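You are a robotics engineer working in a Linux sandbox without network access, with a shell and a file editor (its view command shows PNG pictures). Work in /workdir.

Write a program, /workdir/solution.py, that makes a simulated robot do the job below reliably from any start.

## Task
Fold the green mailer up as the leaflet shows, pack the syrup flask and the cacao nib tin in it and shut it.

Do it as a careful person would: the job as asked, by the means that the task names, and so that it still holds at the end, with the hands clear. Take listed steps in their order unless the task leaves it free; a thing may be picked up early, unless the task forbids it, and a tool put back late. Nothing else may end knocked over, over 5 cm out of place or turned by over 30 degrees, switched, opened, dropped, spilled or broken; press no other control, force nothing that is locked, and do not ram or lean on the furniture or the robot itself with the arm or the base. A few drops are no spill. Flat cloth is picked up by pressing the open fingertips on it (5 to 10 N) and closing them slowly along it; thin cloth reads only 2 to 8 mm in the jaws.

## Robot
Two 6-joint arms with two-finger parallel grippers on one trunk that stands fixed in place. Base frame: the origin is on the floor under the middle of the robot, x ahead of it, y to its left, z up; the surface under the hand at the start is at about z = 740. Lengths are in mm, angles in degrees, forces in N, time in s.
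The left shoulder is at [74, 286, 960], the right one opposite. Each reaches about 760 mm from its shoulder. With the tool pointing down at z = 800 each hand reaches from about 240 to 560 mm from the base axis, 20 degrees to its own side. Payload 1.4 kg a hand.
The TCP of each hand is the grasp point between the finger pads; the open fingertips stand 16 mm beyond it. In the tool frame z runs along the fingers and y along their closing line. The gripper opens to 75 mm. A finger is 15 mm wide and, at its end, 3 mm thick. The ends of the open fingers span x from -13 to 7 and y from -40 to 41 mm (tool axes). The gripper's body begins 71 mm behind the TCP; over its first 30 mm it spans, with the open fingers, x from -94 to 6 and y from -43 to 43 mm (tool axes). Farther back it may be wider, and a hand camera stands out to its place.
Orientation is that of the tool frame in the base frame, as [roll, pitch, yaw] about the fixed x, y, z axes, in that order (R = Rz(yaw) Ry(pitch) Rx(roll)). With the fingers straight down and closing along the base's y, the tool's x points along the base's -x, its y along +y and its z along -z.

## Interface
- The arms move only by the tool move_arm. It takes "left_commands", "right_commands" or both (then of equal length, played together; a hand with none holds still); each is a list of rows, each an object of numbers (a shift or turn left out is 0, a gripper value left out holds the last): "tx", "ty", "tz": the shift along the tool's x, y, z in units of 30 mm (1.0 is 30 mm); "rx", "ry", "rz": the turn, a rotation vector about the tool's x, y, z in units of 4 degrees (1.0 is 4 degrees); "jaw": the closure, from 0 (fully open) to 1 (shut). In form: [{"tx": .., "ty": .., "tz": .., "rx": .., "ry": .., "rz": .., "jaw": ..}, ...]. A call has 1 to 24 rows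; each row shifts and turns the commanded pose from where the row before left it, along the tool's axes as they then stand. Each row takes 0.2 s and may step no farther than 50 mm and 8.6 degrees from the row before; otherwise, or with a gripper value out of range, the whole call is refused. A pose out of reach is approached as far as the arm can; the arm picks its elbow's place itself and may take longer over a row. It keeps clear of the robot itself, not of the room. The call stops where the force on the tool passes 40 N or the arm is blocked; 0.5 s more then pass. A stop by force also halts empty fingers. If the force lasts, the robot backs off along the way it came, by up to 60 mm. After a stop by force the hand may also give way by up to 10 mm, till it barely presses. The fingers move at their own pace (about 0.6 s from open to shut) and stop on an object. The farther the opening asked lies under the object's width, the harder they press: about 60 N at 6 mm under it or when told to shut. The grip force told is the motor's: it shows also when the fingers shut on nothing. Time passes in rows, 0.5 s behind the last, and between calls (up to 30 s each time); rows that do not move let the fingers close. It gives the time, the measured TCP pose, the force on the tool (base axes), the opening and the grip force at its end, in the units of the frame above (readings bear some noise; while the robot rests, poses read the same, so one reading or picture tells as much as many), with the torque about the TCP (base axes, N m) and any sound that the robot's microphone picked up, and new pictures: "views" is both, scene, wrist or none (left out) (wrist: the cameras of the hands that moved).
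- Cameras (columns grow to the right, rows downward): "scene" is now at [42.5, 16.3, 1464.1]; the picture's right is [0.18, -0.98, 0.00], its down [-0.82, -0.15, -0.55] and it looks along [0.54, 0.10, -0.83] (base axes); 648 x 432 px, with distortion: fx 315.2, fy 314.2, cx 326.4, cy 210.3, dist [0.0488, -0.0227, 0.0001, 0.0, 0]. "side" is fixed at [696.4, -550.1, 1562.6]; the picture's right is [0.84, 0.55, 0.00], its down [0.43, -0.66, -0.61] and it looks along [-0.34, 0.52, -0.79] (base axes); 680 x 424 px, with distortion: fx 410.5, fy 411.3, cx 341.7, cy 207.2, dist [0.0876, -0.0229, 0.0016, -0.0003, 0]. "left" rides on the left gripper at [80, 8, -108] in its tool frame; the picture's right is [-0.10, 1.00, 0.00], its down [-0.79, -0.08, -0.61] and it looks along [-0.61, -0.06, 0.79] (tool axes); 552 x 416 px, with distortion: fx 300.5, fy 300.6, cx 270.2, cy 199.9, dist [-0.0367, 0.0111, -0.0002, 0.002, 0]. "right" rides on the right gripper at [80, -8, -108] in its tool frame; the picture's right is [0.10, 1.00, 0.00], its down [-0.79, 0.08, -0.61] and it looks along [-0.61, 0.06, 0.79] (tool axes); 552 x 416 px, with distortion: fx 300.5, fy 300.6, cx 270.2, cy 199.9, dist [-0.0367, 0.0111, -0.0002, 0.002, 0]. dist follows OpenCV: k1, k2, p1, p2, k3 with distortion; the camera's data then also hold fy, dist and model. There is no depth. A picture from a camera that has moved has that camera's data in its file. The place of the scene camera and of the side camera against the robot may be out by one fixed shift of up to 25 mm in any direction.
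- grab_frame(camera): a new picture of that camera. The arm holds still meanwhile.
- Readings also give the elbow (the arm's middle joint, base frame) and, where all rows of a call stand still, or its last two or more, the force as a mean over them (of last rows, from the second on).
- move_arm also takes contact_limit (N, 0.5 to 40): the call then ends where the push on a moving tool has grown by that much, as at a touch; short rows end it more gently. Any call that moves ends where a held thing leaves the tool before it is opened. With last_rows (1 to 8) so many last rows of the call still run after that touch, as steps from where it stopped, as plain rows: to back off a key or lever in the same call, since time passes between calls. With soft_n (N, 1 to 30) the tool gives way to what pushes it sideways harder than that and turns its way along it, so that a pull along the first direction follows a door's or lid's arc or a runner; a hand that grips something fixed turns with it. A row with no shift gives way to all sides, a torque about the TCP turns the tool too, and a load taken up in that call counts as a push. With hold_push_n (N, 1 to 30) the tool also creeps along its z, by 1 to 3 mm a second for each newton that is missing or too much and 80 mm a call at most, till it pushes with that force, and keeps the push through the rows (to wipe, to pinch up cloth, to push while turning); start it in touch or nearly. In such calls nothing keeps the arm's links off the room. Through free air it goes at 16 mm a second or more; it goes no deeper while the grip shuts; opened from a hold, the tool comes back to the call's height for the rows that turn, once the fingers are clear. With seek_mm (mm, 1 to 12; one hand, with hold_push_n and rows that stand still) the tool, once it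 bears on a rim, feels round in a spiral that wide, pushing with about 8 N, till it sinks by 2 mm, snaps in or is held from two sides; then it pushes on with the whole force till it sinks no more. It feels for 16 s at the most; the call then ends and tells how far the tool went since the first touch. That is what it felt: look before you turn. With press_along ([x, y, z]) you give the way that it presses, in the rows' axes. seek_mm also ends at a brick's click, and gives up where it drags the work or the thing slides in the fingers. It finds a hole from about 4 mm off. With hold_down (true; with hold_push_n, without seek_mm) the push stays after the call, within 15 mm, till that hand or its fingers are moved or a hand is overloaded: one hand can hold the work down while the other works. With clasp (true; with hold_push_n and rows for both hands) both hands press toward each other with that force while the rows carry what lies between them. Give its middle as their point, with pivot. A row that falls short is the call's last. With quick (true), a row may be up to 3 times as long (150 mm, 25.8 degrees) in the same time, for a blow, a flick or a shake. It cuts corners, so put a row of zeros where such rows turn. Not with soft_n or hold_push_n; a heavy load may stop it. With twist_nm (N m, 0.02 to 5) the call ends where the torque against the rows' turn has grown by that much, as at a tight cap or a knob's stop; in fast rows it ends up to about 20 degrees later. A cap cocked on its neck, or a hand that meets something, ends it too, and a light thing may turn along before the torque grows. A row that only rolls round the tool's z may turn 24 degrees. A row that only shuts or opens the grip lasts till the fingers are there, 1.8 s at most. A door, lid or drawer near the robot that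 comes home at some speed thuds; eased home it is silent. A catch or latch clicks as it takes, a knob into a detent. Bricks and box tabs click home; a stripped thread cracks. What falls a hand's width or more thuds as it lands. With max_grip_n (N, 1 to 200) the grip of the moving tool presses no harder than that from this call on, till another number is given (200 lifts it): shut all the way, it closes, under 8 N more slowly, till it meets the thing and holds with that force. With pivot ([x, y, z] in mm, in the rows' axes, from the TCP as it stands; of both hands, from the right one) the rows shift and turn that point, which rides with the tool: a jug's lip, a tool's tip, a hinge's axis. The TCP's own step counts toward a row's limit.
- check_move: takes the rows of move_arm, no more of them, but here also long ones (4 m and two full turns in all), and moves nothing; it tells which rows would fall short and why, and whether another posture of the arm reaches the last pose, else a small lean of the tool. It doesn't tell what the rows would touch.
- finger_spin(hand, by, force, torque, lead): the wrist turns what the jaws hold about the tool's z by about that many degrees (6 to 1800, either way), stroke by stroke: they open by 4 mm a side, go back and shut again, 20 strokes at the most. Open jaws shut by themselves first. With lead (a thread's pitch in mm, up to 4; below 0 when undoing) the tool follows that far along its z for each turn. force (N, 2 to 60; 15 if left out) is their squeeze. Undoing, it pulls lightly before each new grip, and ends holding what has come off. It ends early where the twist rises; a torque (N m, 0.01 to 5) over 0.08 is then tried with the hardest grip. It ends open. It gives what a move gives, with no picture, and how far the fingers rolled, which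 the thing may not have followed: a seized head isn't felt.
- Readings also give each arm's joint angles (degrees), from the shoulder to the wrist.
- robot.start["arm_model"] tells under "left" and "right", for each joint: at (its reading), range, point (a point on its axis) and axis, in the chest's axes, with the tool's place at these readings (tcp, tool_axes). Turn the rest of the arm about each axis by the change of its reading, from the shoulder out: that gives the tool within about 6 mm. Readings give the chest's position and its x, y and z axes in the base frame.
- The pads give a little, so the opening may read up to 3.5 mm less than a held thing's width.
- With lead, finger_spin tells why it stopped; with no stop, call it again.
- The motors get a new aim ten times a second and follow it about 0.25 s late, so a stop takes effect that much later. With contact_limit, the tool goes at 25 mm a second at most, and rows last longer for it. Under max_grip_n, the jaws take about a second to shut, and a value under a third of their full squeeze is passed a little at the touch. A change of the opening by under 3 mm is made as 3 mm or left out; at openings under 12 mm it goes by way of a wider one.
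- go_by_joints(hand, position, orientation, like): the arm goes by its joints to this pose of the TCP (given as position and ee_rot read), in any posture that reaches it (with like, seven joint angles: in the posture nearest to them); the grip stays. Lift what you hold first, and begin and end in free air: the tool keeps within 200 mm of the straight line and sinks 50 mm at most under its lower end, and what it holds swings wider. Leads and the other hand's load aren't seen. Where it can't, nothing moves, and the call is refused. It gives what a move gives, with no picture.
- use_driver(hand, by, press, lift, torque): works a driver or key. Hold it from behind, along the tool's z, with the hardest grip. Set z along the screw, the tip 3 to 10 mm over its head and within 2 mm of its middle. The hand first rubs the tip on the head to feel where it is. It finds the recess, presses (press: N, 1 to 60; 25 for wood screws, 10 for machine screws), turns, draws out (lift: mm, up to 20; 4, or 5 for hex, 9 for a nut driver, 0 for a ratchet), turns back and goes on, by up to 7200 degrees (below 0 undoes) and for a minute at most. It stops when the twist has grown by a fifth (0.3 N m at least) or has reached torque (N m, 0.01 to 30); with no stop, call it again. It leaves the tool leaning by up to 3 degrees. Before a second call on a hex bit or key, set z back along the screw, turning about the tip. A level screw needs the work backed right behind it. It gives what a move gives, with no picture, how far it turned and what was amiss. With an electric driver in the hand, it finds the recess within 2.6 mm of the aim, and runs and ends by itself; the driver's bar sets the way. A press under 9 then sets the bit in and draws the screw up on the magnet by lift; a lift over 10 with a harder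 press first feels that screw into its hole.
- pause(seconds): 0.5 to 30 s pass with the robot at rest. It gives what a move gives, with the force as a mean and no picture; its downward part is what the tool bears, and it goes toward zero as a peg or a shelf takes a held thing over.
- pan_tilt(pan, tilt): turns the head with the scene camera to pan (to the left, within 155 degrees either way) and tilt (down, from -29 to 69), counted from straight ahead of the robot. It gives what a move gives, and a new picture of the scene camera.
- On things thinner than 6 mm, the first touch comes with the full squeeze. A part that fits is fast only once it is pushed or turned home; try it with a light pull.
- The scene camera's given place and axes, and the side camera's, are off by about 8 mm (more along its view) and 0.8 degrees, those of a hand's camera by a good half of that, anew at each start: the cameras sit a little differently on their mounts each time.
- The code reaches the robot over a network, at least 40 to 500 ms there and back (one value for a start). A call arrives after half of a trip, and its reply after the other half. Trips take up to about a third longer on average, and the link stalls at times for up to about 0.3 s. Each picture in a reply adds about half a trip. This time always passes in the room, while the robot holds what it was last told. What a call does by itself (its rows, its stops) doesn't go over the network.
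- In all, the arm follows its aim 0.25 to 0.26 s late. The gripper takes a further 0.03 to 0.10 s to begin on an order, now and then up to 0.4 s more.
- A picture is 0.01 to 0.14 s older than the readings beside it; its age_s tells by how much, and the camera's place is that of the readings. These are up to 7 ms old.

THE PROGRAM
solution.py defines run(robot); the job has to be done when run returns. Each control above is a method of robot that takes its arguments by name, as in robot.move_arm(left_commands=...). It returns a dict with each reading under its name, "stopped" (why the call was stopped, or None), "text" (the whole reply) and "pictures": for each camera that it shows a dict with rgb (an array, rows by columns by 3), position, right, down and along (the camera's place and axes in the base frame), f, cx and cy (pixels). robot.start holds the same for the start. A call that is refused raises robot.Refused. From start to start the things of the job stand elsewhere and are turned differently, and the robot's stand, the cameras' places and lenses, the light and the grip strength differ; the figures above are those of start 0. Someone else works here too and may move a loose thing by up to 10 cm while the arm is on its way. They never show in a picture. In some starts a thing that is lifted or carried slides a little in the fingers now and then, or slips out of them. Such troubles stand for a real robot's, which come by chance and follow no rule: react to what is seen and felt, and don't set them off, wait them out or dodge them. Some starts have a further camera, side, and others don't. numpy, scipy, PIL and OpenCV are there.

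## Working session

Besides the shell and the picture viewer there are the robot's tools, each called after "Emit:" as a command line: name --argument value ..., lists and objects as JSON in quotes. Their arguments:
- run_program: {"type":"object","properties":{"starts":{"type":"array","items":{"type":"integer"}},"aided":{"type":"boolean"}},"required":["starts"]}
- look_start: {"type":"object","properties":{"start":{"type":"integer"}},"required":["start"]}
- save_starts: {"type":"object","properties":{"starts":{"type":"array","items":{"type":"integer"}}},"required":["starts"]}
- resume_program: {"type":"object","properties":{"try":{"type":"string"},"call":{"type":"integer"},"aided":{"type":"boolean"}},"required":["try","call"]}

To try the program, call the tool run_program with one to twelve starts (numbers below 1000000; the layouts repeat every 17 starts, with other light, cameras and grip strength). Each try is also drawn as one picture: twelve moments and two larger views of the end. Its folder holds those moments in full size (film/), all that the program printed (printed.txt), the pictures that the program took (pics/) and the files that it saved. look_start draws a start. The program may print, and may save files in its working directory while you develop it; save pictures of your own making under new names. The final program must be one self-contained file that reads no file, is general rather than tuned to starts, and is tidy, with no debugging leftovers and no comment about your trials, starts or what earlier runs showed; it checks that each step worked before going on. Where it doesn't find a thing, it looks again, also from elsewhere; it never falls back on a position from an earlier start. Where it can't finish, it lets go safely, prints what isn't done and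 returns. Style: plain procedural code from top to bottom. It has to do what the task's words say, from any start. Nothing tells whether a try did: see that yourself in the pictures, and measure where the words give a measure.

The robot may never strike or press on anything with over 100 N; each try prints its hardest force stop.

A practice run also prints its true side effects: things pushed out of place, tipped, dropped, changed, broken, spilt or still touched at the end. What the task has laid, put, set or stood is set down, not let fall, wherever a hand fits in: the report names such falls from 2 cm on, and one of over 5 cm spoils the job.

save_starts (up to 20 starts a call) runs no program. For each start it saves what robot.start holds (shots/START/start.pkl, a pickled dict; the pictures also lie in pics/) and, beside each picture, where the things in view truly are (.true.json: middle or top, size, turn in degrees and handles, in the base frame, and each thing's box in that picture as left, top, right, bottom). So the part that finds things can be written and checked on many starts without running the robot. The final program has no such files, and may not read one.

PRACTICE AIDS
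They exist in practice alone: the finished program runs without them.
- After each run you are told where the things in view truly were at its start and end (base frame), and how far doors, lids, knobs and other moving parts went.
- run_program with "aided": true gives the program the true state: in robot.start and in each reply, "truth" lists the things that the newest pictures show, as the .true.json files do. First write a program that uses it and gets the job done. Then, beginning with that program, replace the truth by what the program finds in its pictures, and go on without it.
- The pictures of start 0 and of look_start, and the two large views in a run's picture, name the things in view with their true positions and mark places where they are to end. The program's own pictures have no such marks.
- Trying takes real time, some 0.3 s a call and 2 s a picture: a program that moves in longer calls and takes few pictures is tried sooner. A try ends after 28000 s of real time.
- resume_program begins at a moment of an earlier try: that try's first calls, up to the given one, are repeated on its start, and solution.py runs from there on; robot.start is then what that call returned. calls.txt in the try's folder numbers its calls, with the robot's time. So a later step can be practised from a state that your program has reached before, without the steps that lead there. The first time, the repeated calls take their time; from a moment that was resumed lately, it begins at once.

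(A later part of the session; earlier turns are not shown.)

```bash
cd /workdir; sed -n 1,420p job.py
```

```text
# ---------------------------------------------------------------- looking

# how far ahead the folding needs the table; a blank that lies farther out shows more of it to be free
ROOM = 612


def parking(hand, wide=False):
    """Where a hand hides nothing of the mailer, or with wide nothing of the table."""
    return spot((vec(230, 500 * side(hand), 950) if wide else vec(290, 340 * side(hand), 935), DOWN))


def parked(hand, wide=False):
    return norm(S['aim'][hand].p - parking(hand, wide).p) < 1


def park(*hands, wide=False):
    away = [h for h in hands if not parked(h, wide)]
    if away:
        move({h: parking(h, wide) for h in away})
    for h in hands:
        reseat(h)


def scene_view():
    view = view_of(S['robot'].grab_frame(camera='scene')['pictures']['scene'], S['eye'])
    return view._replace(known=view.known * S['plain'])


def wrist_view(hand):
    picture = S['robot'].grab_frame(camera=hand)['pictures'][hand]
    return view_of(picture, compose(tip(hand), mount(hand, S['arm'][hand])))


def set_place(place):
    S['place'], S['box'] = vec(*place), box_frame(place)


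def view_from(hand, x, y):
    go(hand, spot((vec(x, y * side(hand), 950), DOWN)))
    view = wrist_view(hand)
    park(hand, wide=True)
    return view


def survey(*free, scan=()):
    """Find the mailer anew, with the angles of the named creases: from the head, else from a free hand."""
    for hand in [None, None] + list(HANDS) * all(map(parked, HANDS)):
        view = view_from(hand, 280, 110) if hand else scene_view()
        if S['packed']:
            cv2.fillConvexPoly(view.known, np.int32(block(view, vec(130, 76, 46), S['place'])), 0)
        fits = [fit_mailer(view, S['place'], S['folds'], free, scan)]
        if fits[0][2] > .05:
            guess = search_mailer(view, S['place'], S['folds'], range(-40, 41, 8))
            fits.append(fit_mailer(view, guess, S['folds'], free, scan))
        place, folds, amiss = min(fits, key=lambda fit: fit[2] + (norm(fit[0][:2] - S['place'][:2]) > 170))
        if amiss < .2 and norm(place[:2] - S['place'][:2]) < 170:
            set_place(place)
            S['folds'] = folds
            return folds
    raise Setback('the mailer is not seen as expected')


def find_blank():
    """Turn the head till the flat blank is in view; gives the picture and the blank's rough place."""
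    for pan, tilt in ((0, 62), (25, 62), (-25, 62), (0, 45)):
        picture = S['robot'].pan_tilt(pan=pan, tilt=tilt)['pictures']['scene']
        view = view_of(picture, camera_pose(picture))
        guess = search_mailer(view, vec(370, 0, -90), {}, range(-180, 180, 8))
        place, _, amiss = fit_mailer(view, search_mailer(view, guess, {}, range(-6, 7, 3)), {})
        if amiss < .15 and drawn(view, place, {}, (0, 0, *view.green.shape[::-1])).sum() > 3000:
            return picture, place
    raise Setback('the mailer is not found')


def measure_arms():
    """Learn the errors of both arms and of the cameras from views of the flat blank."""
    park(*HANDS, wide=True)
    picture, guess = find_blank()
    blank, views, tips = box_frame(guess), {h: [] for h in HANDS}, {h: [] for h in HANDS}
    set_place((np.clip(guess[0], 350, 385), guess[1] / 3, -90))
    for h in HANDS:
        s = side(h)
        for x, y, z, turn, gap in ((110, 0, 95, (-80, 42, 0), 75), (90, -10, 90, (-40, 25, 0), 0),
                                   (40, -10, 110, (0, 10, 0), 75), (130, -10, 70, (0, 35, 12), 0),
                                   (10, -20, 80, (45, 25, 0), 0), (50, 30, 80, (90, 20, 10), 0),
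                                   (0, 20, 100, (90, 15, 25), 0), (90, 0, 70, (100, 0, 0), 0)):
            go(h, at((-s * x, y, z), ori(h, *turn)), gap=gap, rest=1, views='wrist')
            tips[h] += fingertips(h, S['reply'])
            fit = fit_flat(S['reply']['pictures'][h], compose(invert(blank), compose(tip(h), mount(h, S['arm'][h]))))
            if fit:
                views[h].append(dict(fit, q=ik(h, reading(h))[0]))
        park(h, wide=True)
    last, place = find_blank()
    if min(len(v) for v in views.values()) < 5 or norm(place - guess) > 3:
        return False
    calibrate(views, tips, S['robot'].start['pictures'], guess, vec(20, 20, 2))
    set_place(S['place'])
    S['aim'] = {h: spot(corrected(h, S['command'][h])) for h in HANDS}
    fit = fit_flat(last, compose(invert(blank), camera_pose(last)), 2)
    if not fit:
        return False
    S['eye'] = compose(S['box'], fit['pose'])
    view = view_of(last, S['eye'])
    own = cv2.dilate(drawn(view, S['place'], {}, (0, 0, *view.green.shape[::-1])), np.ones((9, 9), np.uint8))
    S['plain'] = np.float32(cv2.dilate(np.uint8((view.green > .4) & (own < .1)), np.ones((5, 5), np.uint8)) == 0)
    S['limit'] = max(ROOM, (OUTLINE @ S['box'][1][0, :2]).max() + S['place'][0] + 8)
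    return True


def locate(name):
    """An item's place on the table: from the head, else from the hands."""
    park(*HANDS, wide=True)
    place = find_item(scene_view(), name)
    for h in HANDS:
        for x, y in ((280, 480), (420, 450), (400, 270), (280, 250)):
            if place is None:
                place = find_item(view_from(h, x, y), name)
    if place is None:
        raise Setback('the ' + name + ' is not found')
    return place


# ---------------------------------------------------------------- making room

def from_shoulder(hand, p):
    return vec(p[0] - 60, p[1] - 300 * side(hand))


def stretched(hand, p, push=(0, 0, 0)):
    """Fingers down on a point, leaning toward their shoulder as far as the reach needs."""
    way = from_shoulder(hand, p)
    lean = np.clip((norm(way) - 380) / 4.5, 0, 45)
    return spot((p, rot(2, np.degrees(np.arctan2(way[1], way[0])) - 90) @ ori(hand, 70, 15, lean)), push)


def drag(ways, pull):
    """Press shut fingers on a thing and slide it over the table along lists of points."""
    move({h: swing(h, stretched(h, way[0] + [0, 0, 100])) for h, way in ways.items()}, gap=0)
    move({h: stretched(h, way[0] + [0, 0, 15]) for h, way in ways.items()})
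    move({h: [stretched(h, way[0]), stretched(h, way[0], (0, 0, -7))] for h, way in ways.items()}, step=10)
    if all(abs(here(h).p[2] - way[0][2]) < 9 for h, way in ways.items()):
        move({h: [stretched(h, p, vec(0, 0, -7) + pull * (q - o) / (norm(q - o) + 1))
                  for p, o, q in zip(way, way[:1] + way, way[1:] + way[-1:])] for h, way in ways.items()}, step=18)
        make_up(ways, 7, 2, (1, 1, 0))
    move({h: [stretched(h, here(h).p + [0, 0, z]) for z in (4, 110)] for h in ways})


def hand_for(place):
    return 'left' if place[1] > S['place'][1] else 'right'


def slide_item(name, place):
    """Slide an item to its hand's side of the table, clear of the mailer and within easy reach."""
    hand = hand_for(place)
    start = vec(*place[:2], TABLE + ITEMS[name][2])
    goal = vec(np.clip(place[0], 330, 440), side(hand) * np.clip(side(hand) * place[1], 425, 500), start[2])
    while abs(local((goal, DOWN))[0][0]) < 325 and abs(goal[1]) < 560:
        goal[1] += 10 * side(hand)
    drag({hand: list(np.linspace(start, goal, 4))}, 2.5)


def clear_item(name):
    for _ in range(4):
        place = locate(name)
        if abs(place[1]) > (390 if place[0] < 480 else 315) and norm(from_shoulder(hand_for(place), place)) < 450:
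            return True
        slide_item(name, place)


def straighten(goal, leeway):
    """Slide the mailer by its side walls, which still lie flat, to a place before the robot."""
    for k in range(4):
        park(*HANDS)
        survey()
        if (abs(S['place'] - goal) < leeway).all() and (k or not S['why']):
            return True
        frames = [box_frame(p) for p in np.linspace(S['place'], goal, 4)]
        drag({h: [p + R @ vec(-side(h) * 150, 0, CARD) for p, R in frames] for h in HANDS}, 3.4)


# ---------------------------------------------------------------- front and back wall

FOLD_X, FOLD_YAW = 380, -44


def pad(hand, lean, roll=0, yaw=0):
    """A finger's flat side toward the mailer's middle, the hand leaning out to its own side."""
    s = side(hand)
    return rot(2, s * yaw) @ rot(1, -s * lean) @ rot(0, roll) @ ori(hand)


def finger(R, way, gap, x=0):
    """The tip of the finger that lies toward a direction."""
    return x, np.sign(R[:, 1] @ vec(*way)) * gap / 2, 0


def tilted(point, y, yaw, angle):
    """The mailer's pose when it is tipped back about its line y, whose middle is at a point."""
    R = rot(2, yaw) @ rot(0, -angle)
    return vec(*point) - R @ vec(0, y, 0), R


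def pinches(hand, goal, **options):
    go(hand, goal, gap=0, rest=3, max_grip_n=200, **options)
    return .8 < opening(hand) < 5


def pinch(hand, goal, **options):
    if not pinches(hand, goal, **options):
        raise Setback('the ' + hand + ' hand missed the card')


def scoop(hand):
    """Get a fingertip under the flat side wall: lift its edge by friction, which leaves it ajar, then slide in."""
    s = -side(hand)

    def edge(lean, x, z, inward=0, up=0):
        R = pad(hand, lean, 5, 10)
        return at((s * x, -5, z), R, (-s * inward, 0, up), finger(R, (s, 0, -.5), 40, 5))

    go(hand, edge(12, 245, 110), edge(12, 244, 20), gap=40)
    for _ in range(4):
        go(hand, edge(12, 243, -2, 0, -2.5), step=5)
        z = local(here(hand))[0][2]
        go(hand, edge(12, 236, z, 2, -2.5), edge(12, 236, z, 3.5, -2.5), edge(12, 236, z, 3),
           edge(12, 235, z + 16, 3, 1), step=4)
        go(hand, edge(12, 235, z + 16), edge(12, 250, z + 18), edge(30, 246, z + 10), edge(30, 244, z + 1, 0, -2.5),
           step=12)
        go(hand, edge(30, 236, z + 1, 3.5, -2.5), edge(55, 235, z + 2, 3.5, -2), edge(55, 221, z + 2, 2.5, -1), step=5)
        if abs(local(here(hand))[0][0]) < 228:
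            return go(hand, edge(55, 215, z + 2, 2.5, -1))
        go(hand, edge(55, 252, z + 8), edge(12, 250, 20), step=12)
    raise Setback('the ' + hand + ' finger did not get under the side wall')


def lift_blank():
    """The right hand takes the blank by a side wall and stands it up, and the left takes its front wall."""
    def weight(z, push=0):
        return at((0, 0, z), ori('left', 90, 25), (0, 0, -push))

    def lining(share):
        return panel('right lining', {'right wall': 9 - 4 * share, 'right top': 9 - 9 * share,
                                      'right lining': 9 - 9 * share})

    go('left', weight(110), weight(40), gap=66)
    go('left', weight(8), weight(5, 14), step=20)
    scoop('right')
    aslant = rot(2, max(-30, -115 - S['place'][2])) @ ori('right', 0, 90)
    edge = compose(S['box'], compose(lining(0), (vec(206, 10, CARD / 2), aslant)))
    go('right', spot(edge, point=finger(edge[1], (0, 0, -1), 40)), step=10)
    pinch('right', spot(edge), step=7)
    grip = compose(invert(compose(S['box'], lining(0))), tip('right'))
    start, yaw = compose(S['box'], (vec(0, 297.3, 0), DOWN))[0], S['place'][2]
    poses = [tilted(start + (vec(545, 0, TABLE) - start) * f, 297.3, yaw + (-100 - yaw) * f, angle)
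             for angle, f in ((8, 0), (16, 0), (24, .2), (32, .5), (40, .8), (48, 1))]
    sagged = compose(poses[-1], (vec(0, 0, -9), np.eye(3)))
    go('left', weight(8), weight(150), wall_spot(sagged, -100, 10), gap=75)
    S['box'] = poses[-1]  # dev
    go('right', *[spot(compose(compose(pose, lining(min(1, .3 * k))), grip)) for k, pose in enumerate(poses, 1)],
       step=25)
    take_front_wall(sagged, poses[-1])
    held = S['aim']['right']
    go('right', held, gap=40, rest=2)
    go('right', shifted(held, -70 * held.R[:, 2]), spot((vec(280, -380, 940), DOWN)))


def wall_spot(pose, depth, lean):
    """Where the left hand pinches the front wall, with its tips so far past the wall's crease."""
    return spot(compose(pose, (vec(-35, depth - 56.5, CARD / 2), rot(0, 90) @ ori('left', 90, lean))))


def take_front_wall(sagged, pose):
    """Pinch as far past the wall's crease as the fingers still shut, so that they keep it straight."""
    for depth in np.arange(23, 0, -3.5):
        go('left', wall_spot(sagged, depth - 9, 10), wall_spot(sagged, depth, 10), step=20)
        if pinches('left', wall_spot(pose, depth, 10), step=3):
            return
        go('left', wall_spot(sagged, depth, 10), gap=75, rest=2)
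    raise Setback('the left hand missed the front wall')


def about(held, line, push, moment):
    """The same grip, pressing a crease (a point of it and its direction) on the table and bending it."""
    return spot((line[0], held.R), (0, 0, -push), held.R.T @ (line[0] - held.p), -moment * line[1])


def fold_back_wall():
    """With the lid on the table, the base is tipped over it, well past upright as the card springs back."""
    def hang(angle, push=0, moment=0, x=FOLD_X, y=0, z=0, yaw=FOLD_YAW):
        pose = tilted((x, y, TABLE + z), 56.5, yaw, angle)
        S['box'] = pose; S['folds'] = {'back': angle - np.degrees(np.arcsin(z / 241))}  # dev
        return about(wall_spot(pose, 10, 10), (pose[0] + pose[1] @ [-35, 56.5, 0], pose[1][:, 0]), push, moment)

    go('left', hang(55, 1, 100, 370, 8, 150, -96), hang(62, 1, 150, 375, 0, 100, -70), hang(70, 2, 200, z=55),
       step=25)
    go('left', hang(80, 3, 300, z=20), hang(90, 9, 380), hang(136, 12, 570), step=15)
    go('left', hang(90, 7, 240), hang(56, 1), step=15)
    go('left', hang(56), gap=10, rest=1)


def fold_front_wall():
    """The hand takes the front wall short of its crease, lays the base down and bends the wall over it."""
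    def bend(point, yaw, tilt, angle, push, moment):
        pose = tilted(point, -56.5, yaw, tilt)
        S['box'] = pose; S['folds'] = {'back': 55, 'front': angle - tilt}  # dev
        held = wall_spot(compose(pose, panel('front', {'front': angle - tilt})), -32, 25)
        return about(held, (point + pose[1] @ [-35, 0, CARD / 2], pose[1][:, 0]), push, moment)

    def crease(tilt):
        p, R = tilted((FOLD_X, 0, TABLE), 56.5, FOLD_YAW, tilt)
        return p - 56.5 * R[:, 1]

    held = wall_spot(tilted((FOLD_X, 0, TABLE), 56.5, FOLD_YAW, 56), -32, 25)
    go('left', held, step=15)
    pinch('left', held)
    low = vec(FOLD_X - 12, 0, TABLE)
    go('left', bend(crease(35) + [6, 0, 0], FOLD_YAW, 35, 66, 1, 130),
       bend((crease(12) + low) / 2 + [6, 0, 12], FOLD_YAW, 12, 76, 2, 260), bend(low, FOLD_YAW, 0, 85, 6, 360),
       step=20)
    go('left', bend(low, FOLD_YAW, 0, 136, 9, 570), step=15)
    go('left', bend(low, FOLD_YAW, 0, 90, 4, 240), bend(low, FOLD_YAW, 0, 80, 2, 170),
       bend(vec(326, 0, TABLE), -90, 0, 80, 2, 170), step=20)
    held = slack(S['aim']['left'])
    go('left', held, gap=75, rest=2)
    go('left', shifted(held, [0, 0, 70]))


def raise_end_walls():
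    if not straighten((min(360, S['limit'] - 303), 0, -85), (14, 25, 5)):
        return False
    lift_blank()
    fold_back_wall()
    fold_front_wall()
    set_place((375, 5, -90))
    S['folds'] = {'front': 71, 'back': 56}
    park(*HANDS)
    folds = survey('front', 'back')
    return folds['front'] > 52 and folds['back'] > 42


# ---------------------------------------------------------------- ears and side walls

ENDS = {'back': 1, 'front': -1}
HOME = vec(378, 0, -90)


def fetch_mailer():
    """The left hand takes the front wall and brings the mailer back; where that wall leans too near the robot,
    it slides the mailer by its base."""
    def on_wall(place, out=0):
        wall = compose(box_frame(place), panel('front', {'front': max(66, S['folds']['front'])}))
        return wall_spot(wall, -32 - out, 35)

    places = np.linspace(S['place'], HOME, 4)
    set_place(HOME)
    if S['folds']['front'] < 80 and places[0, 0] < 350:
        drag({'left': [vec(x, y, TABLE + CARD) for x, y, _ in places]}, 2.8)
    else:
        go('left', *swing('left', on_wall(places[0], 90)), gap=50)
        go('left', on_wall(places[0]), step=15)
        pinch('left', on_wall(places[0]))
        near('left', *map(on_wall, places), step=15, tolerance=5, mask=(1, 1, 0))
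        go('left', S['aim']['left'], gap=40, rest=2)
        go('left', on_wall(HOME, 90))
    park('left')


def survey_at_home(*free, scan=()):
    """A survey that first fetches the mailer back if it has strayed."""
    leeway = (28, 28, 7) if survey(*free, scan=scan).get('left wall', 0) > 80 else (19, 25, 6)
    for _ in range(3):
        if (abs(S['place'] - HOME - [5, 0, 0]) > leeway).any():
            fetch_mailer()
            survey(*free, scan=scan)
    return S['folds']


def holder(hand, z, push=0):
    """Two fingertips on the base, near the hand's own side."""
    x, out, back = (46, 18, 12) if hand == 'left' else (38, 12, 18)
    s, R = side(hand), ori(hand, 0, out, back)
    return at((-s * (x + z * out / 150), -3 - z * back / 110, z), R, (0, 0, -push), finger(R, (-s, 0, -.5), 30))


def hold(hand):
    go(hand, holder(hand, 150), holder(hand, 40), gap=30)
    go(hand, holder(hand, 8), holder(hand, 3, 18), step=15)
    if local(here(hand))[0][2] > 16:
        raise Setback('the ' + hand + ' hand did not get down to the base')


def unhold(hand):
    go(hand, holder(hand, 8), holder(hand, 150))


def sweep_ear(hand, end):
    """Shut fingers push an ear in from outside and nearly flat against its wall, so that it stays square."""
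    s, t, name = -side(hand), ENDS[end], f'{hand} {end} ear'
    R = rot(2, -s * 14) @ ori(hand, -66, 43) if t > 0 else rot(2, s * 6) @ ori(hand, -82, 43)
    wall, ear = S['folds'][end], S['folds'].get(name, 0)

    def on_ear(angle, push):
        folds = {name: angle, end: np.interp(angle, [0, 20, 50, 115], [wall + 5, wall / 2 + 46, wall / 2 + 50, 60])}
        if ear > 45:
            folds[end] = 60
        S['folds'].update(folds)  # dev
        return at(on(name, folds, (s * 124, t * 83, -3)), R, push * panel(name, folds)[1][:, 2])

    if ear > 45:
        go(hand, at((s * 170, t * 40, 80), R), at((s * 125, t * 45, 42), R), gap=0)
        go(hand, on_ear(80, 1), step=12)
    else:
        go(hand, at((s * 190, t * 60, 90), R), at((s * 185, t * 95, 60), R), at((s * 165, t * 103, 27), R),
           at((s * 126, t * 103, 27), R), gap=0)
        go(hand, on_ear(0, 1), on_ear(20, 2.4), on_ear(45, 2.4), on_ear(70, 2.4), on_ear(95, 2.3), step=12)
    near(hand, on_ear(115, 2.2), on_ear(140, 2), on_ear(166, 2), step=12, mask=(1, 1, 0), tolerance=5, tries=1)
    go(hand, on_ear(125, 1), on_ear(90, 0), at((s * 140, t * 40, 45), R), at((s * 200, t * 20, 80), R), step=20)
    S['folds'].update({name: 80, end: 55})
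```

```bash
cd /workdir; sed -n 420,977p job.py
```

```text
    S['folds'].update({name: 80, end: 55})


def fold_ears(hand):
    ears = [f'{hand} {end} ear' for end in ENDS]
    survey_at_home(*ENDS, scan=ears)
    hold(other(hand))
    for _ in range(3):
        for end, ear in zip(ENDS, ears):
            if S['folds'][ear] < 70:
                sweep_ear(hand, end)
        folds = survey(*ENDS, scan=ears)
        if min(folds[ear] for ear in ears) >= 70:
            break
    unhold(other(hand))
    park(*HANDS)
    return min(folds[ear] for ear in ears) > 62


def on_door(hand, angle, r, lean, push):
    """The lower fingertip under a side wall that stands at an angle."""
    s, c, n = -side(hand), np.cos(np.radians(angle)), np.sin(np.radians(angle))
    R = rot(0, angle / 10) @ pad(hand, lean)
    S['folds'][hand + ' wall'] = angle  # dev
    return at((s * (93.2 + r * c + 1.4 * n), -5, 1.4 + r * n - 1.4 * c), R, (-s * push * n, 0, push * c),
              finger(R, (s, 0, -.5), 75, 5))


def raise_door(hand, *further):
    """Swing a side wall up while its lining is still straight."""
    if S['folds'].get(hand + ' wall', 0) < 20:
        scoop(hand)
    else:
        go(hand, at((-side(hand) * 260, -14, 110), pad(hand, 45)), wrapping(hand, 66, 245, 30, gap=20), gap=20)
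    go(hand, on_door(hand, 20, 85, 60, 1), step=12, gap=75, gradual=True)
    near(hand, on_door(hand, 35, 72, 60, 2), *(on_door(hand, *k) for k in further), step=12, mask=(1, 0, 0),
         tolerance=4, tries=1)


def crease_right_wall():
    """Bend the right wall far over, so that it stands high enough to clear the ears when the end walls rise."""
    survey_at_home(*ENDS, scan=['right wall'])
    hold('left')
    raise_door('right', (60, 64, 55, 2.5), (90, 62, 40, 2.5), (122, 62, 35, 3.8))
    go('right', *(on_door('right', *k) for k in ((90, 64, 40, 2), (60, 68, 50, 0), (45, 76, 55, 0), (45, 175, 55, 0))),
       step=20)
    S['folds'].update({'right wall': 62, 'back': 46, 'front': 55})
    unhold('left')
    park(*HANDS)
    return survey(*ENDS, 'right front ear', 'right back ear', scan=['right wall'])['right wall'] > 52


def draw_wall(end):
    """The edge of a finger presses on a left ear's top and draws it inward, which lifts its wall."""
    t, R = ENDS[end], ori('left', -90, 47)
    y = np.clip(abs(on('left ' + end + ' ear', S['folds'], (-138, t * 111, 0))[1]), 46, 64)

    def on_top(y, z, down=0, inward=0):
        return at((-74, t * y, z), R, (0, -t * inward, -down), finger(R, (0, t, 0), 24, -5))

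    go('left', on_top(y, 100), gap=24)
    go('left', on_top(y, 78), on_top(y, 70, 4), step=8)
    S['folds'][end] = 80  # dev
    go('left', on_top(42, 68, 5, .5), on_top(26, 66, 5, .5), step=8)
    S['folds'][end] = 68
    go('left', *(shifted(here('left'), [0, 0, z]) for z in (8, 34)), step=12)


def rail(hand, x, z, down=0, inward=0, y=0, yaw=-90, roll=0):
    """The slanted edges of the fingers laid level across a side of the mailer."""
    s = -side(hand)
    return at((s * x, y, z), rot(0, roll) @ ori(hand, yaw, 47), (-s * inward, 0, -down), (-5, 0, 0))


def lift_rails():
    x, y, z = local(here('left'))[0]
    go('left', rail('left', -x, z + 3, 2, y=y), step=6)
    go('left', rail('left', -x, 100, y=y), rail('left', 120, 125, yaw=-60), step=20)


def stand_end_walls():
    """Both left fingers press on the tops of the left ears and close till both end walls are nearly upright:
    any farther, and a lining lands on them; less far, and it lands on the ears. The lower finger raises its wall
    the more, so a roll of the hand evens them out."""
    y = S['rail'] - 3
    go('left', rail('left', 120, 125, yaw=-60), rail('left', 72, 98, y=y), gap=75)
    for k in range(3):
        go('left', *(rail('left', 72, z, down, y=y, roll=2.5) for z, down in ((82, 0), (75, 0), (70, 8))), step=6)
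        miss = local(here('left'))[0][1] - S['rail']
        if abs(miss) < 2.6 or k == 2:
            break
        y -= .8 * miss
    go('left', *(rail('left', 72, 69, down, y=y, roll=2.5) for down in (11, 13, 15, 17)), gap=63, gradual=True)
    if abs(local(here('left'))[0][1] - S['rail']) > 11:
        lift_rails()
        raise Setback('the end walls have given way')
    S['folds'].update(front=82, back=80)
    gap, rise = 46, -1.2
    for k in range(7):
        x, z = np.interp(gap, [20, 50], [69, 72]), np.interp(gap, [20, 50], [58.5, 66])
        goal = rail('left', x, z, 17, 1.5, y - .4 * (rise + 1.2), roll=np.clip(-57 * rise / (gap + 6), -11, 11))
        go('left', goal, step=.8, gap=gap, gradual=True, rest=1)
        folds = survey(scan=ENDS)
        back, front = (folds[end] - S['upright'] for end in ENDS)
        if max(abs(back), abs(front)) < 1.8 or back < -18 or front < -13:
            break
        gap = np.clip(gap + max(-8 if k else -11, .95 * (front + back)), 19, 50)
        rise = np.clip(rise + .6 * (front - back), -7, 7)
    if max(abs(back), abs(front)) > 2.7:
        lift_rails()
        S['rail'] = np.clip(S['rail'] + np.clip(.5 * (front - back), -4, 4), -3, 11)
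        raise Setback('the end walls do not stand upright')


def wrapping(hand, lean, x, z, inward=0, down=0, gap=58):
    s, R = -side(hand), rot(0, 20) @ pad(hand, lean)
    return at((s * x, -14, z), R, (-s * inward, 0, -down), finger(R, (s, 0, -.5), gap))


def astride(hand, z, down=0, x=90):
    return at((-side(hand) * x, -8, z), rot(0, 19) @ pad(hand, 0), (0, 0, -down))


def wall_names(hand):
    return [hand + part for part in (' wall', ' top', ' lining')]


def rolled(hand):
    """A side wall stays upright only with its tabs in their slots."""
    survey(scan=wall_names(hand))
    if S['folds'][hand + ' wall'] > 80:
        S['folds'].update(dict.fromkeys(wall_names(hand), 90))
    return S['folds'][hand + ' wall'] > 80


def wrap(hand):
    """One finger stands the side wall up while the other rolls its lining over the ears; then they squeeze it."""
    G = lambda *f: S['folds'].update(zip(wall_names(hand), f), **{hand + ' front ear': 90, hand + ' back ear': 90})  # dev
    G(85, 0, 0)  # dev
    go(hand, wrapping(hand, 66, 170, 40), wrapping(hand, 62, 125, 50, 1), step=15, gap=58, gradual=True)
    G(90, 45, 10)  # dev
    near(hand, wrapping(hand, 52, 99, 54, 2.5, 1.5), step=12, mask=(1, 0, 1))
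    G(90, 97, 25)  # dev
    go(hand, wrapping(hand, 25, 98, 56, 2, 3), wrapping(hand, 0, 98, 55, 0, 4), step=12)
    if local(here(hand))[0][2] > 64:
        S['upright'] -= 1
        raise Setback('the ' + hand + ' lining has caught on an end wall')
    G(90, 90, 68)  # dev
    go(hand, wrapping(hand, 0, 97, 35, 0, 4, 46), wrapping(hand, 0, 96, 13, 0, 3, 35), step=6, gap=35, gradual=True)
    near(hand, wrapping(hand, 0, 96, 13, 0, 1, 35), mask=(0, 1, 1), tries=2)
    held = slack(shifted(S['aim'][hand], 5 * side(hand) * S['box'][1][:, 0]))._replace(point=np.zeros(3))
    S['folds'].update(dict.fromkeys(wall_names(hand) + [hand + ' front ear', hand + ' back ear'], 90))
    go(hand, held, gap=0, gradual=True, step=4, max_grip_n=200, rest=4)


def clear_of_wall(hand):
    return at((-side(hand) * 150, -10, 130), ori(hand, -30, 35))


def sink_tabs(hand):
    """Squeezed, the tabs are over their slots: the fingers press down and ease off till the lining slides."""
    held = S['aim'][hand]
    for _ in range(2):
        if opening(hand) > 10.5:
            go(hand, held, gap=0, rest=6)
    if not 5 < opening(hand) < 13:
        go(hand, held, gap=50, rest=2)
        raise Setback('the ' + hand + ' wall does not close')
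    held = held._replace(push=vec(0, 0, -21, 0, 0, 0))
    insist(hand, held, step=8)
    for grip in (13, 9, 6):
        insist(hand, held, gap=0, max_grip_n=grip, rest=4)
    go(hand, astride(hand, 15), gap=30, max_grip_n=200, rest=2)
    go(hand, astride(hand, 110), clear_of_wall(hand))


def seat_wall(hand):
    """Press on a rolled wall's top, which clicks its tabs home."""
    def on_top(z, down=0):
        return rail(hand, 66, z, down, y=-3, yaw=-86)

    go(hand, clear_of_wall(hand), on_top(100), gap=0)
    go(hand, on_top(78), on_top(72, 24), step=8, rest=1)
    go(hand, on_top(76), on_top(100), clear_of_wall(hand))


def roll_wall(hand):
    """Roll a side wall over and lock it, till both its tabs have clicked."""
    clicks, stays = S['clicks'], False
    for _ in range(3):
        if stays:
            go(hand, astride(hand, 110), gap=48)
            near(hand, astride(hand, 60), astride(hand, 15), step=15, mask=(0, 1, 1), tries=1)
            go(hand, S['aim'][hand], gap=0, max_grip_n=200, rest=4)
        else:
            go(hand, wrapping(hand, 55, 250, 110, gap=20), wrapping(hand, 66, 235, 32, gap=20), gap=20)
            wrap(hand)
        sink_tabs(hand)
        stays = rolled(hand)
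        if stays:
            seat_wall(hand)
            if S['clicks'] >= clicks + 2:
                break
            stays = rolled(hand)
    return stays


def close_right_wall():
    ears = [f'left {end} ear' for end in ENDS]
    folds = survey_at_home(*ears, scan=[*ENDS, *wall_names('right')])
    if folds['right wall'] > 80:
        seat_wall('right')
        park('right')
        return rolled('right')
    splayed = [end for end, ear in zip(ENDS, ears) if folds[ear] < 80]
    if splayed or min(folds[end] for end in ENDS) < 62:
        hold('right')
        for end in splayed:
            sweep_ear('left', end)
            survey(*ears, scan=ENDS)
        go('left', rail('left', 120, 125, yaw=-60))
        for end in ENDS:
            if S['folds'][end] < 62:
                draw_wall(end)
        unhold('right')
        go('right', wrapping('right', 20, 130, 175), wrapping('right', 45, 215, 165))
        survey(scan=ENDS)
    stand_end_walls()
    done = roll_wall('right')
    go('left', rail('left', 68, 62, 6, 2), rail('left', 56, 64, 4, 2), step=6)
    go('left', rail('left', 60, 100), rail('left', 150, 130, yaw=-40))
    park(*HANDS)
    return done


def close_left_wall():
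    survey_at_home(*ENDS, 'left front ear', 'left back ear', scan=wall_names('left'))
    if S['folds']['left wall'] > 80:
        seat_wall('left')
        park('left')
        return rolled('left')
    go('right', astride('right', 120), astride('right', 36), gap=44)
    go('right', astride('right', 36), gap=0, max_grip_n=200, rest=3)
    go('right', astride('right', 36, 12))
    for _ in range(3):
        if S['folds']['left wall'] > 28:
            break
        raise_door('left', (60, 64, 60, 2.5), (85, 60, 58, 2.5))
        go('left', *(on_door('left', *k) for k in ((60, 66, 58, 1), (40, 76, 60, 0), (35, 175, 60, 0))), step=20)
        survey(scan=['left wall'])
    done = S['folds']['left wall'] > 28 and roll_wall('left')
    go('right', astride('right', 36), gap=44, rest=2)
    go('right', astride('right', 125))
    park(*HANDS)
    if done:
        S['folds'].update(dict.fromkeys([*ENDS, *wall_names('left')], 90))
    return done


# ---------------------------------------------------------------- packing

def in_mailer(name):
    """Whether an item's colour shows inside the mailer."""
    view = scene_view()
    inside = np.zeros(view.green.shape, np.uint8)
    cv2.fillConvexPoly(inside, np.int32(block(view, vec(165, 105, 50), S['place'])), 1)
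    seen = cv2.findNonZero(cv2.morphologyEx(item_mask(view, name) & inside, cv2.MORPH_OPEN, np.ones((2, 2), np.uint8)))
    return seen is not None and len(seen) > .1 * cv2.contourArea(block(view, ITEMS[name], S['place']))


def pick(name):
    """Take an item across its width; gives the hand."""
    place = locate(name)
    hand = hand_for(place)
    if norm(from_shoulder(hand, place)) > 460 or abs(local(box_frame(place))[0][0]) < 230:
        slide_item(name, place)
        place = locate(name)

    def over(z):
        p = vec(*place[:2], TABLE + z)
        turns = [rot(2, place[2] + k) @ ori(hand, 90, 15) for k in (0, 180)]
        return spot((p, min(turns, key=lambda R: abs(ik(hand, (vec(*p[:2], TABLE), R))[0][5] + 20))))

    go(hand, *swing(hand, over(110)), over(55), gap=75)
    seen = find_item(wrist_view(hand), name)
    if seen is None or norm(seen[:2] - place[:2]) > 22 or abs((seen[2] - place[2] + 90) % 180 - 90) > 10:
        raise Setback('the ' + name + ' is not where it was')
    place[:2] += .65 * (seen[:2] - place[:2])
    near(hand, over(35), over(8), step=15, tolerance=2, mask=(1, 1, 0))
    if here(hand).p[2] > TABLE + 17:
        raise Setback('the fingers did not get down beside the ' + name)
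    go(hand, S['aim'][hand], gap=0, max_grip_n=25, rest=5)
    if not 46 < opening(hand) < 57:
        raise Setback('the ' + name + ' is not in the fingers')
    return hand


def pack(name):
    survey_at_home()
    if name in S['packed'] and in_mailer(name):
        return True
    hand = pick(name)
    origin, height = S['aim'][hand], here(hand).p[2] - TABLE
    floor = CARD + sum(ITEMS[below][2] for below in S['packed'] if below != name)

    def inside(z, down=0, x=0):
        return at((-side(hand) * x, 5 - z * .14, height + floor + z + 3), ori(hand, 90, 15, 8), (0, 0, -down))

    S['packed'] = list(dict.fromkeys(S['packed'] + [name]))
    try:
        go(hand, shifted(origin, [0, 0, 45]))
        go(hand, *swing(hand, inside(45 - floor, 0, 210)))
        survey()
        go(hand, inside(96 - floor, 0, 180), inside(96 - floor))
        bias = near(hand, inside(15), tolerance=3, step=20, mask=(1, 1, 0))
        go(hand, shifted(inside(-1, 2), bias), step=8)
        if lag(hand, inside(0))[2] < -20 or opening(hand) < 40:
            raise Setback('the ' + name + ' did not get down into the mailer')
    except Setback:
        if opening(hand) > 40:
            go(hand, shifted(S['aim'][hand], [0, 0, TABLE + 115 - S['aim'][hand].p[2]]))
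            go(hand, *swing(hand, shifted(origin, [0, 0, 100])), shifted(origin, [0, 0, 25]))
            go(hand, origin, step=8)
        raise
    go(hand, slack(S['aim'][hand]), gap=60, rest=3)
    go(hand, inside(100 - floor), inside(130 - floor, 0, 215))
    park(hand)
    return in_mailer(name)


# ---------------------------------------------------------------- the lid

WINGS = 'left wing', 'right wing'


def crease_wings():
    """Both hands pinch the wings and bend them forward, in turn far past square."""
    def on_wing(hand, angle, out=0):
        grip = vec(-side(hand) * (118 + out), 183.6 + out * .7, CARD / 2), rot(0, -90) @ ori(hand, 90, 52)
        S['folds'][hand + ' wing'] = angle  # dev
        return at(*compose(panel(hand + ' wing', {'back': 90, hand + ' wing': angle}), grip))

    angles = {h: S['folds'][h + ' wing'] for h in HANDS}
    go_both(lambda h: swing(h, on_wing(h, angles[h], 54)), gap=50)
    go_both(lambda h: on_wing(h, angles[h]), step=20)
    go_both(lambda h: on_wing(h, angles[h]), gap=0, max_grip_n=200, rest=2)
    if not all(.8 < opening(h) < 5 for h in HANDS):
        raise Setback('a wing is not in the fingers')
    set_place((385, 0, -90))
    for turns in (((25, 25), (50, 45), (82, 45), (116, 45)), ((85, 52), (60, 60), (60, 88), (60, 116)),
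                  ((60, 88), (60, 60))):
        go_both(lambda h: [on_wing(h, pair[HANDS.index(h)]) for pair in turns], step=15)
    go_both(lambda h: on_wing(h, 60), gap=30, rest=1)
    go_both(lambda h: on_wing(h, 60, 44))
    S['folds'].update(dict.fromkeys(WINGS, 60))


def squeeze_wings():
    """Astride the lid, the fingers press both wings flat against it, from where they spring back to square."""
    def astride_lid(hand, x, front, gap, inward=0):
        s = -side(hand)
        p, R = compose(panel('lid', {'back': 90}), (vec(s * x, 187.6, front), rot(0, -90) @ ori(hand, 90, 65)))
        return at(p, R, (-s * inward, 0, 0), finger(R, (0, -1, 0), gap))

    def path(*stops):
        return lambda h: [astride_lid(h, *stop) for stop in stops]

    go_both(lambda h: swing(h, astride_lid(h, 170, 70, 54)) + [astride_lid(h, 150, 38, 54)], gap=54)
    go_both(path((112, 38, 54)), step=15)
    S['folds'].update(dict.fromkeys(WINGS, 100))  # dev
    go_both(path((96, 41, 54, 2), (74, 42, 54, 4)), step=8)
    S['folds'].update(dict.fromkeys(WINGS, 172))  # dev
    go_both(path((54, 33, 40, 3), (45, 21, 24, 1.5), (41, 5, 6)), step=5, gap=0, gradual=True, max_grip_n=200, rest=2)
    S['folds'].update(dict.fromkeys(WINGS, 93))
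    go_both(path((48, 25, 28), (80, 42, 54)), step=10, gap=54, gradual=True)
    go_both(path((170, 40, 54)))


def fold_wings():
    folds = survey_at_home(scan=WINGS)
    if min(folds[name] for name in WINGS) < 50:
        crease_wings()
        folds = survey(scan=WINGS)
    for _ in range(2):
        if 50 <= min(folds[name] for name in WINGS) < 88:
            squeeze_wings()
            folds = survey(scan=WINGS)
    park(*HANDS)
    return min(folds[name] for name in WINGS) > 85


def lid_from_side():
    """The lid's angle; from above, a lid that is ajar looks shut."""
    go('left', *swing('left', at((-190, 10, 130), ori('left', 90, 45))), gap=75)
    S['folds'] = folds = fit_mailer(wrist_view('left'), S['place'], S['folds'], scan=['lid', 'tuck'])[1]
    if folds['lid'] > 62:
        folds['tuck'] = 180 - folds['lid']
    park('left')
    return folds['lid']


def crease_tuck():
    """The hand pinches the tuck flap and bends it forward, tipping the mailer back to have room for the turn."""
    def on_tuck(tilt, angle, out=0, back=0, down=0, moment=0, lid=0):
        folds, tip_back = {'back': 90, 'lid': lid + tilt / 10, 'tuck': angle}, rot(0, -tilt)
        grip = vec(40 + out / 2, 269.3 + out, CARD / 2), rot(0, -90) @ ori('right', 90, 28, out / 5)
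        pose = compose((vec(0, 58, 0) - tip_back @ [0, 58, 0], tip_back), compose(panel('tuck', folds), grip))
        S['folds'].update(folds)  # dev
        return at(*pose, (0, back, -down), twist=(moment, 0, 0))

    def let_go(angle, lid):
        go('right', on_tuck(0, angle, lid=lid), gap=40, rest=1)
        away = on_tuck(0, angle, 45, lid=lid)
        go('right', away, shifted(away, 130 * S['box'][1][:, 0]))
        S['folds'].update(tuck=angle, lid=lid)

    if S['why']:
        survey(scan=['lid', 'tuck'])
        if lid_from_side() < 36 and S['folds']['tuck'] > 48:
            return True
    folds = survey_at_home()
    lid, angle = np.clip(folds.get('lid', 0), 0, 30), np.clip(folds.get('tuck', 0), 0, 60)
    go('right', *swing('right', on_tuck(0, angle, 55, lid=lid)), gap=50)
    go('right', on_tuck(0, angle, lid=lid), step=20)
    pinch('right', on_tuck(0, angle, lid=lid))
    go('right', on_tuck(12, max(20, angle), 0, .2, 5, 90), on_tuck(25, 60, 0, -.6, 4.5, 200), step=15)
    if lag('right', S['aim']['right'])[2] > 7 and S.get('check', 1):
        go('right', on_tuck(12, 35, 0, 0, 0, 90), on_tuck(0, 20), step=15)
        let_go(20, lid)
        raise Setback('the tuck flap has slid in the fingers')
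    go('right', on_tuck(35, 95, 0, -.6, 4.5, 290), step=15)
    go('right', on_tuck(42, 119, 0, -1, 4.5, 350), step=15)
    go('right', on_tuck(32, 95, 0, -1, 3, 200), on_tuck(15, 72, 0, -.3, 3, 80), on_tuck(0, 58, 0, 0, 2, lid=lid),
       step=15)
    let_go(58, lid)
    return survey(scan=['tuck'])['tuck'] > 48


def tuck_in():
    """One finger bends the tuck flap under, the other bears on the lid; so held, the flap is led in behind the
    front wall."""
    def on_flap(lid, tuck, turn, gap, back=0, down=0, lean=55, r=42):
        folds, R = {'back': 90, 'lid': lid, 'tuck': tuck}, rot(0, turn) @ ori('right', 90, lean)
        S['folds'].update(folds)  # dev
        return at(on('tuck', folds, (-3, 235.3 + r, 0)), R, (0, back, -down), finger(R, (0, -1, 0), gap, 5))

    def press_home():
        if lag('right', S['aim']['right'])[2] < -2.5:
            make_up(['right'], 2.5, 1, (0, 0, 1))

    ajar, tuck, axes = np.clip(S['folds']['lid'], 0, 36), np.clip(S['folds']['tuck'], 50, 85), S['box'][1]
    over = shifted(on_flap(ajar, tuck, ajar - 20, 68, r=50), [0, 0, 14])
    go('right', on_flap(ajar, tuck, 10, 68)._replace(p=over.p + axes @ [45, -20, 35]),
       shifted(over, axes @ [10, 0, 15]), over, gap=68)
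    go('right', on_flap(ajar + 1, tuck + 2, ajar - 22, 68, -.3, .8, r=50),
       on_flap(ajar + 7, 88, ajar - 24, 68, .4, 2.4, r=44), step=8)
    go('right', on_flap(ajar + 7, 113, ajar - 26, 68, .8, 3.8), step=8)
    press_home()
    wedge = on_flap(ajar + 8, 115, ajar - 26, 46, 0, 3)
    insist('right', wedge, step=8, gap=46, gradual=True, rest=1)
    press_home()
    off = axes.T @ lag('right', wedge, (0, 1, 1))
    track('right', *(shifted(on_flap(lid, 116, lid - 35, 46, -1.2, 3, 55 - lid / 4), -axes @ rot(0, lid - ajar - 8) @ off)
                     for lid in (20, 32, 44, 54, 63) if lid > ajar + 12), step=10)
    p, R = local(tip('right'))
    rear = p + R @ finger(R, (0, 1, 0), 46, 5)

    def on_lid(gap, turn, y, z, down):
        Q = rot(0, turn) @ ori('right', 90, 42)
        return at((rear[0], rear[1] + y, z), Q, (0, -.8, -down), finger(Q, (0, 1, 0), gap, 5))

    S['folds'].update(lid=70, tuck=103)  # dev
    insist('right', on_lid(53, 14, -1, rear[2] - 3, 4.5), step=6, gap=53, gradual=True)
    insist('right', on_lid(66, -8, -3, rear[2] - 8, 4.5), step=6, gap=66, gradual=True)
    S['folds'].update(lid=83, tuck=96)


def shut_lid():
    def on_lid(z, down=0):
        R = rot(0, -12) @ ori('right', 90, 42)
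        return at((-3, -22, z), R, (0, -.8, -down), finger(R, (0, 1, 0), 66, 5))

    if S['why']:
        survey(scan=['lid', 'tuck'])
        lid_from_side()
    if S['folds']['lid'] < 62:
        survey_at_home('tuck')
        tuck_in()
    else:
        go('right', *swing('right', on_lid(150)), on_lid(110), gap=66)
    go('right', on_lid(79, 5), on_lid(69, 12), step=8)
    S['folds'].update(lid=90, tuck=90)
    down = local(here('right'))[0][2] < 79
    go('right', on_lid(76), on_lid(150))
    park('right')
    tucked = survey('tuck')['tuck'] > 70
    return lid_from_side() > 84 and tucked and down


# ---------------------------------------------------------------- the job

def withdraw():
    """Open the fingers, draw the hands back along them and take them out of the way, the last one moved first."""
    clear = 965 if 'lid' in S['folds'] else 905
    for h in sorted(HANDS, key=lambda hand: hand not in S['moved']) * 2:
        held = spot(tip(h))
        if held.p[2] < 900 or abs(held.p[1]) < 300:
            grips = opening(h) > .8 and S['reply'][h + '_grasp_force'] > 4
            insist(h, held, step=15)
            insist(h, held, gap=min(75, opening(h) + 20) if grips else None, max_grip_n=200, rest=2)
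            insist(h, shifted(held, vec(0, 0, 15) - 60 * held.R[:, 2] * [.5, 1, 1]), step=20)
            insist(h, shifted(S['aim'][h], [0, 0, max(0, clear - S['aim'][h].p[2])]))
        if not parked(h):
            insist(h, *swing(h, parking(h)))
        reseat(h)


def attempt(step, *arguments):
    """Try a step till its own check says that it is done."""
    S['why'] = ''
    for _ in range(4):
        try:
            if step(*arguments):
                return True
            S['why'] = 'its check failed'
        except Setback as setback:
            S['why'] = str(setback)
            withdraw()
    return False


STEPS = [('finding the mailer', measure_arms),
         ('making room round the flask', clear_item, 'syrup flask'),
         ('making room round the tin', clear_item, 'cacao nib tin'),
         ('raising the front and back wall', raise_end_walls),
         ('setting the mailer straight', straighten, (376, 0, -90), (10, 20, 4)),
         ('folding the left ears in', fold_ears, 'left'),
         ('folding the right ears in', fold_ears, 'right'),
         ('creasing the right wall', crease_right_wall),
         ('rolling the right wall over', close_right_wall),
         ('rolling the left wall over', close_left_wall),
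         ('packing the flask', pack, 'syrup flask'),
         ('packing the tin', pack, 'cacao nib tin'),
         ('folding the wings', fold_wings),
         ('folding the tuck flap', crease_tuck),
         ('shutting the lid', shut_lid)]


def run(robot):
    begin(robot)
    S.update(folds={}, packed=[], upright=86.7, rail=3, why='')
    S['mount'] = {h: compose(invert(reading(h)), camera_pose(robot.start['pictures'][h])) for h in HANDS}
    for k, (_, step, *arguments) in enumerate(STEPS):
        if not attempt(step, *arguments):
            withdraw()
            print('Not done:', ', '.join(what for what, *_ in STEPS[k:]) + '.', S['why'])
            return
    print('The mailer is folded, packed and shut.')
```

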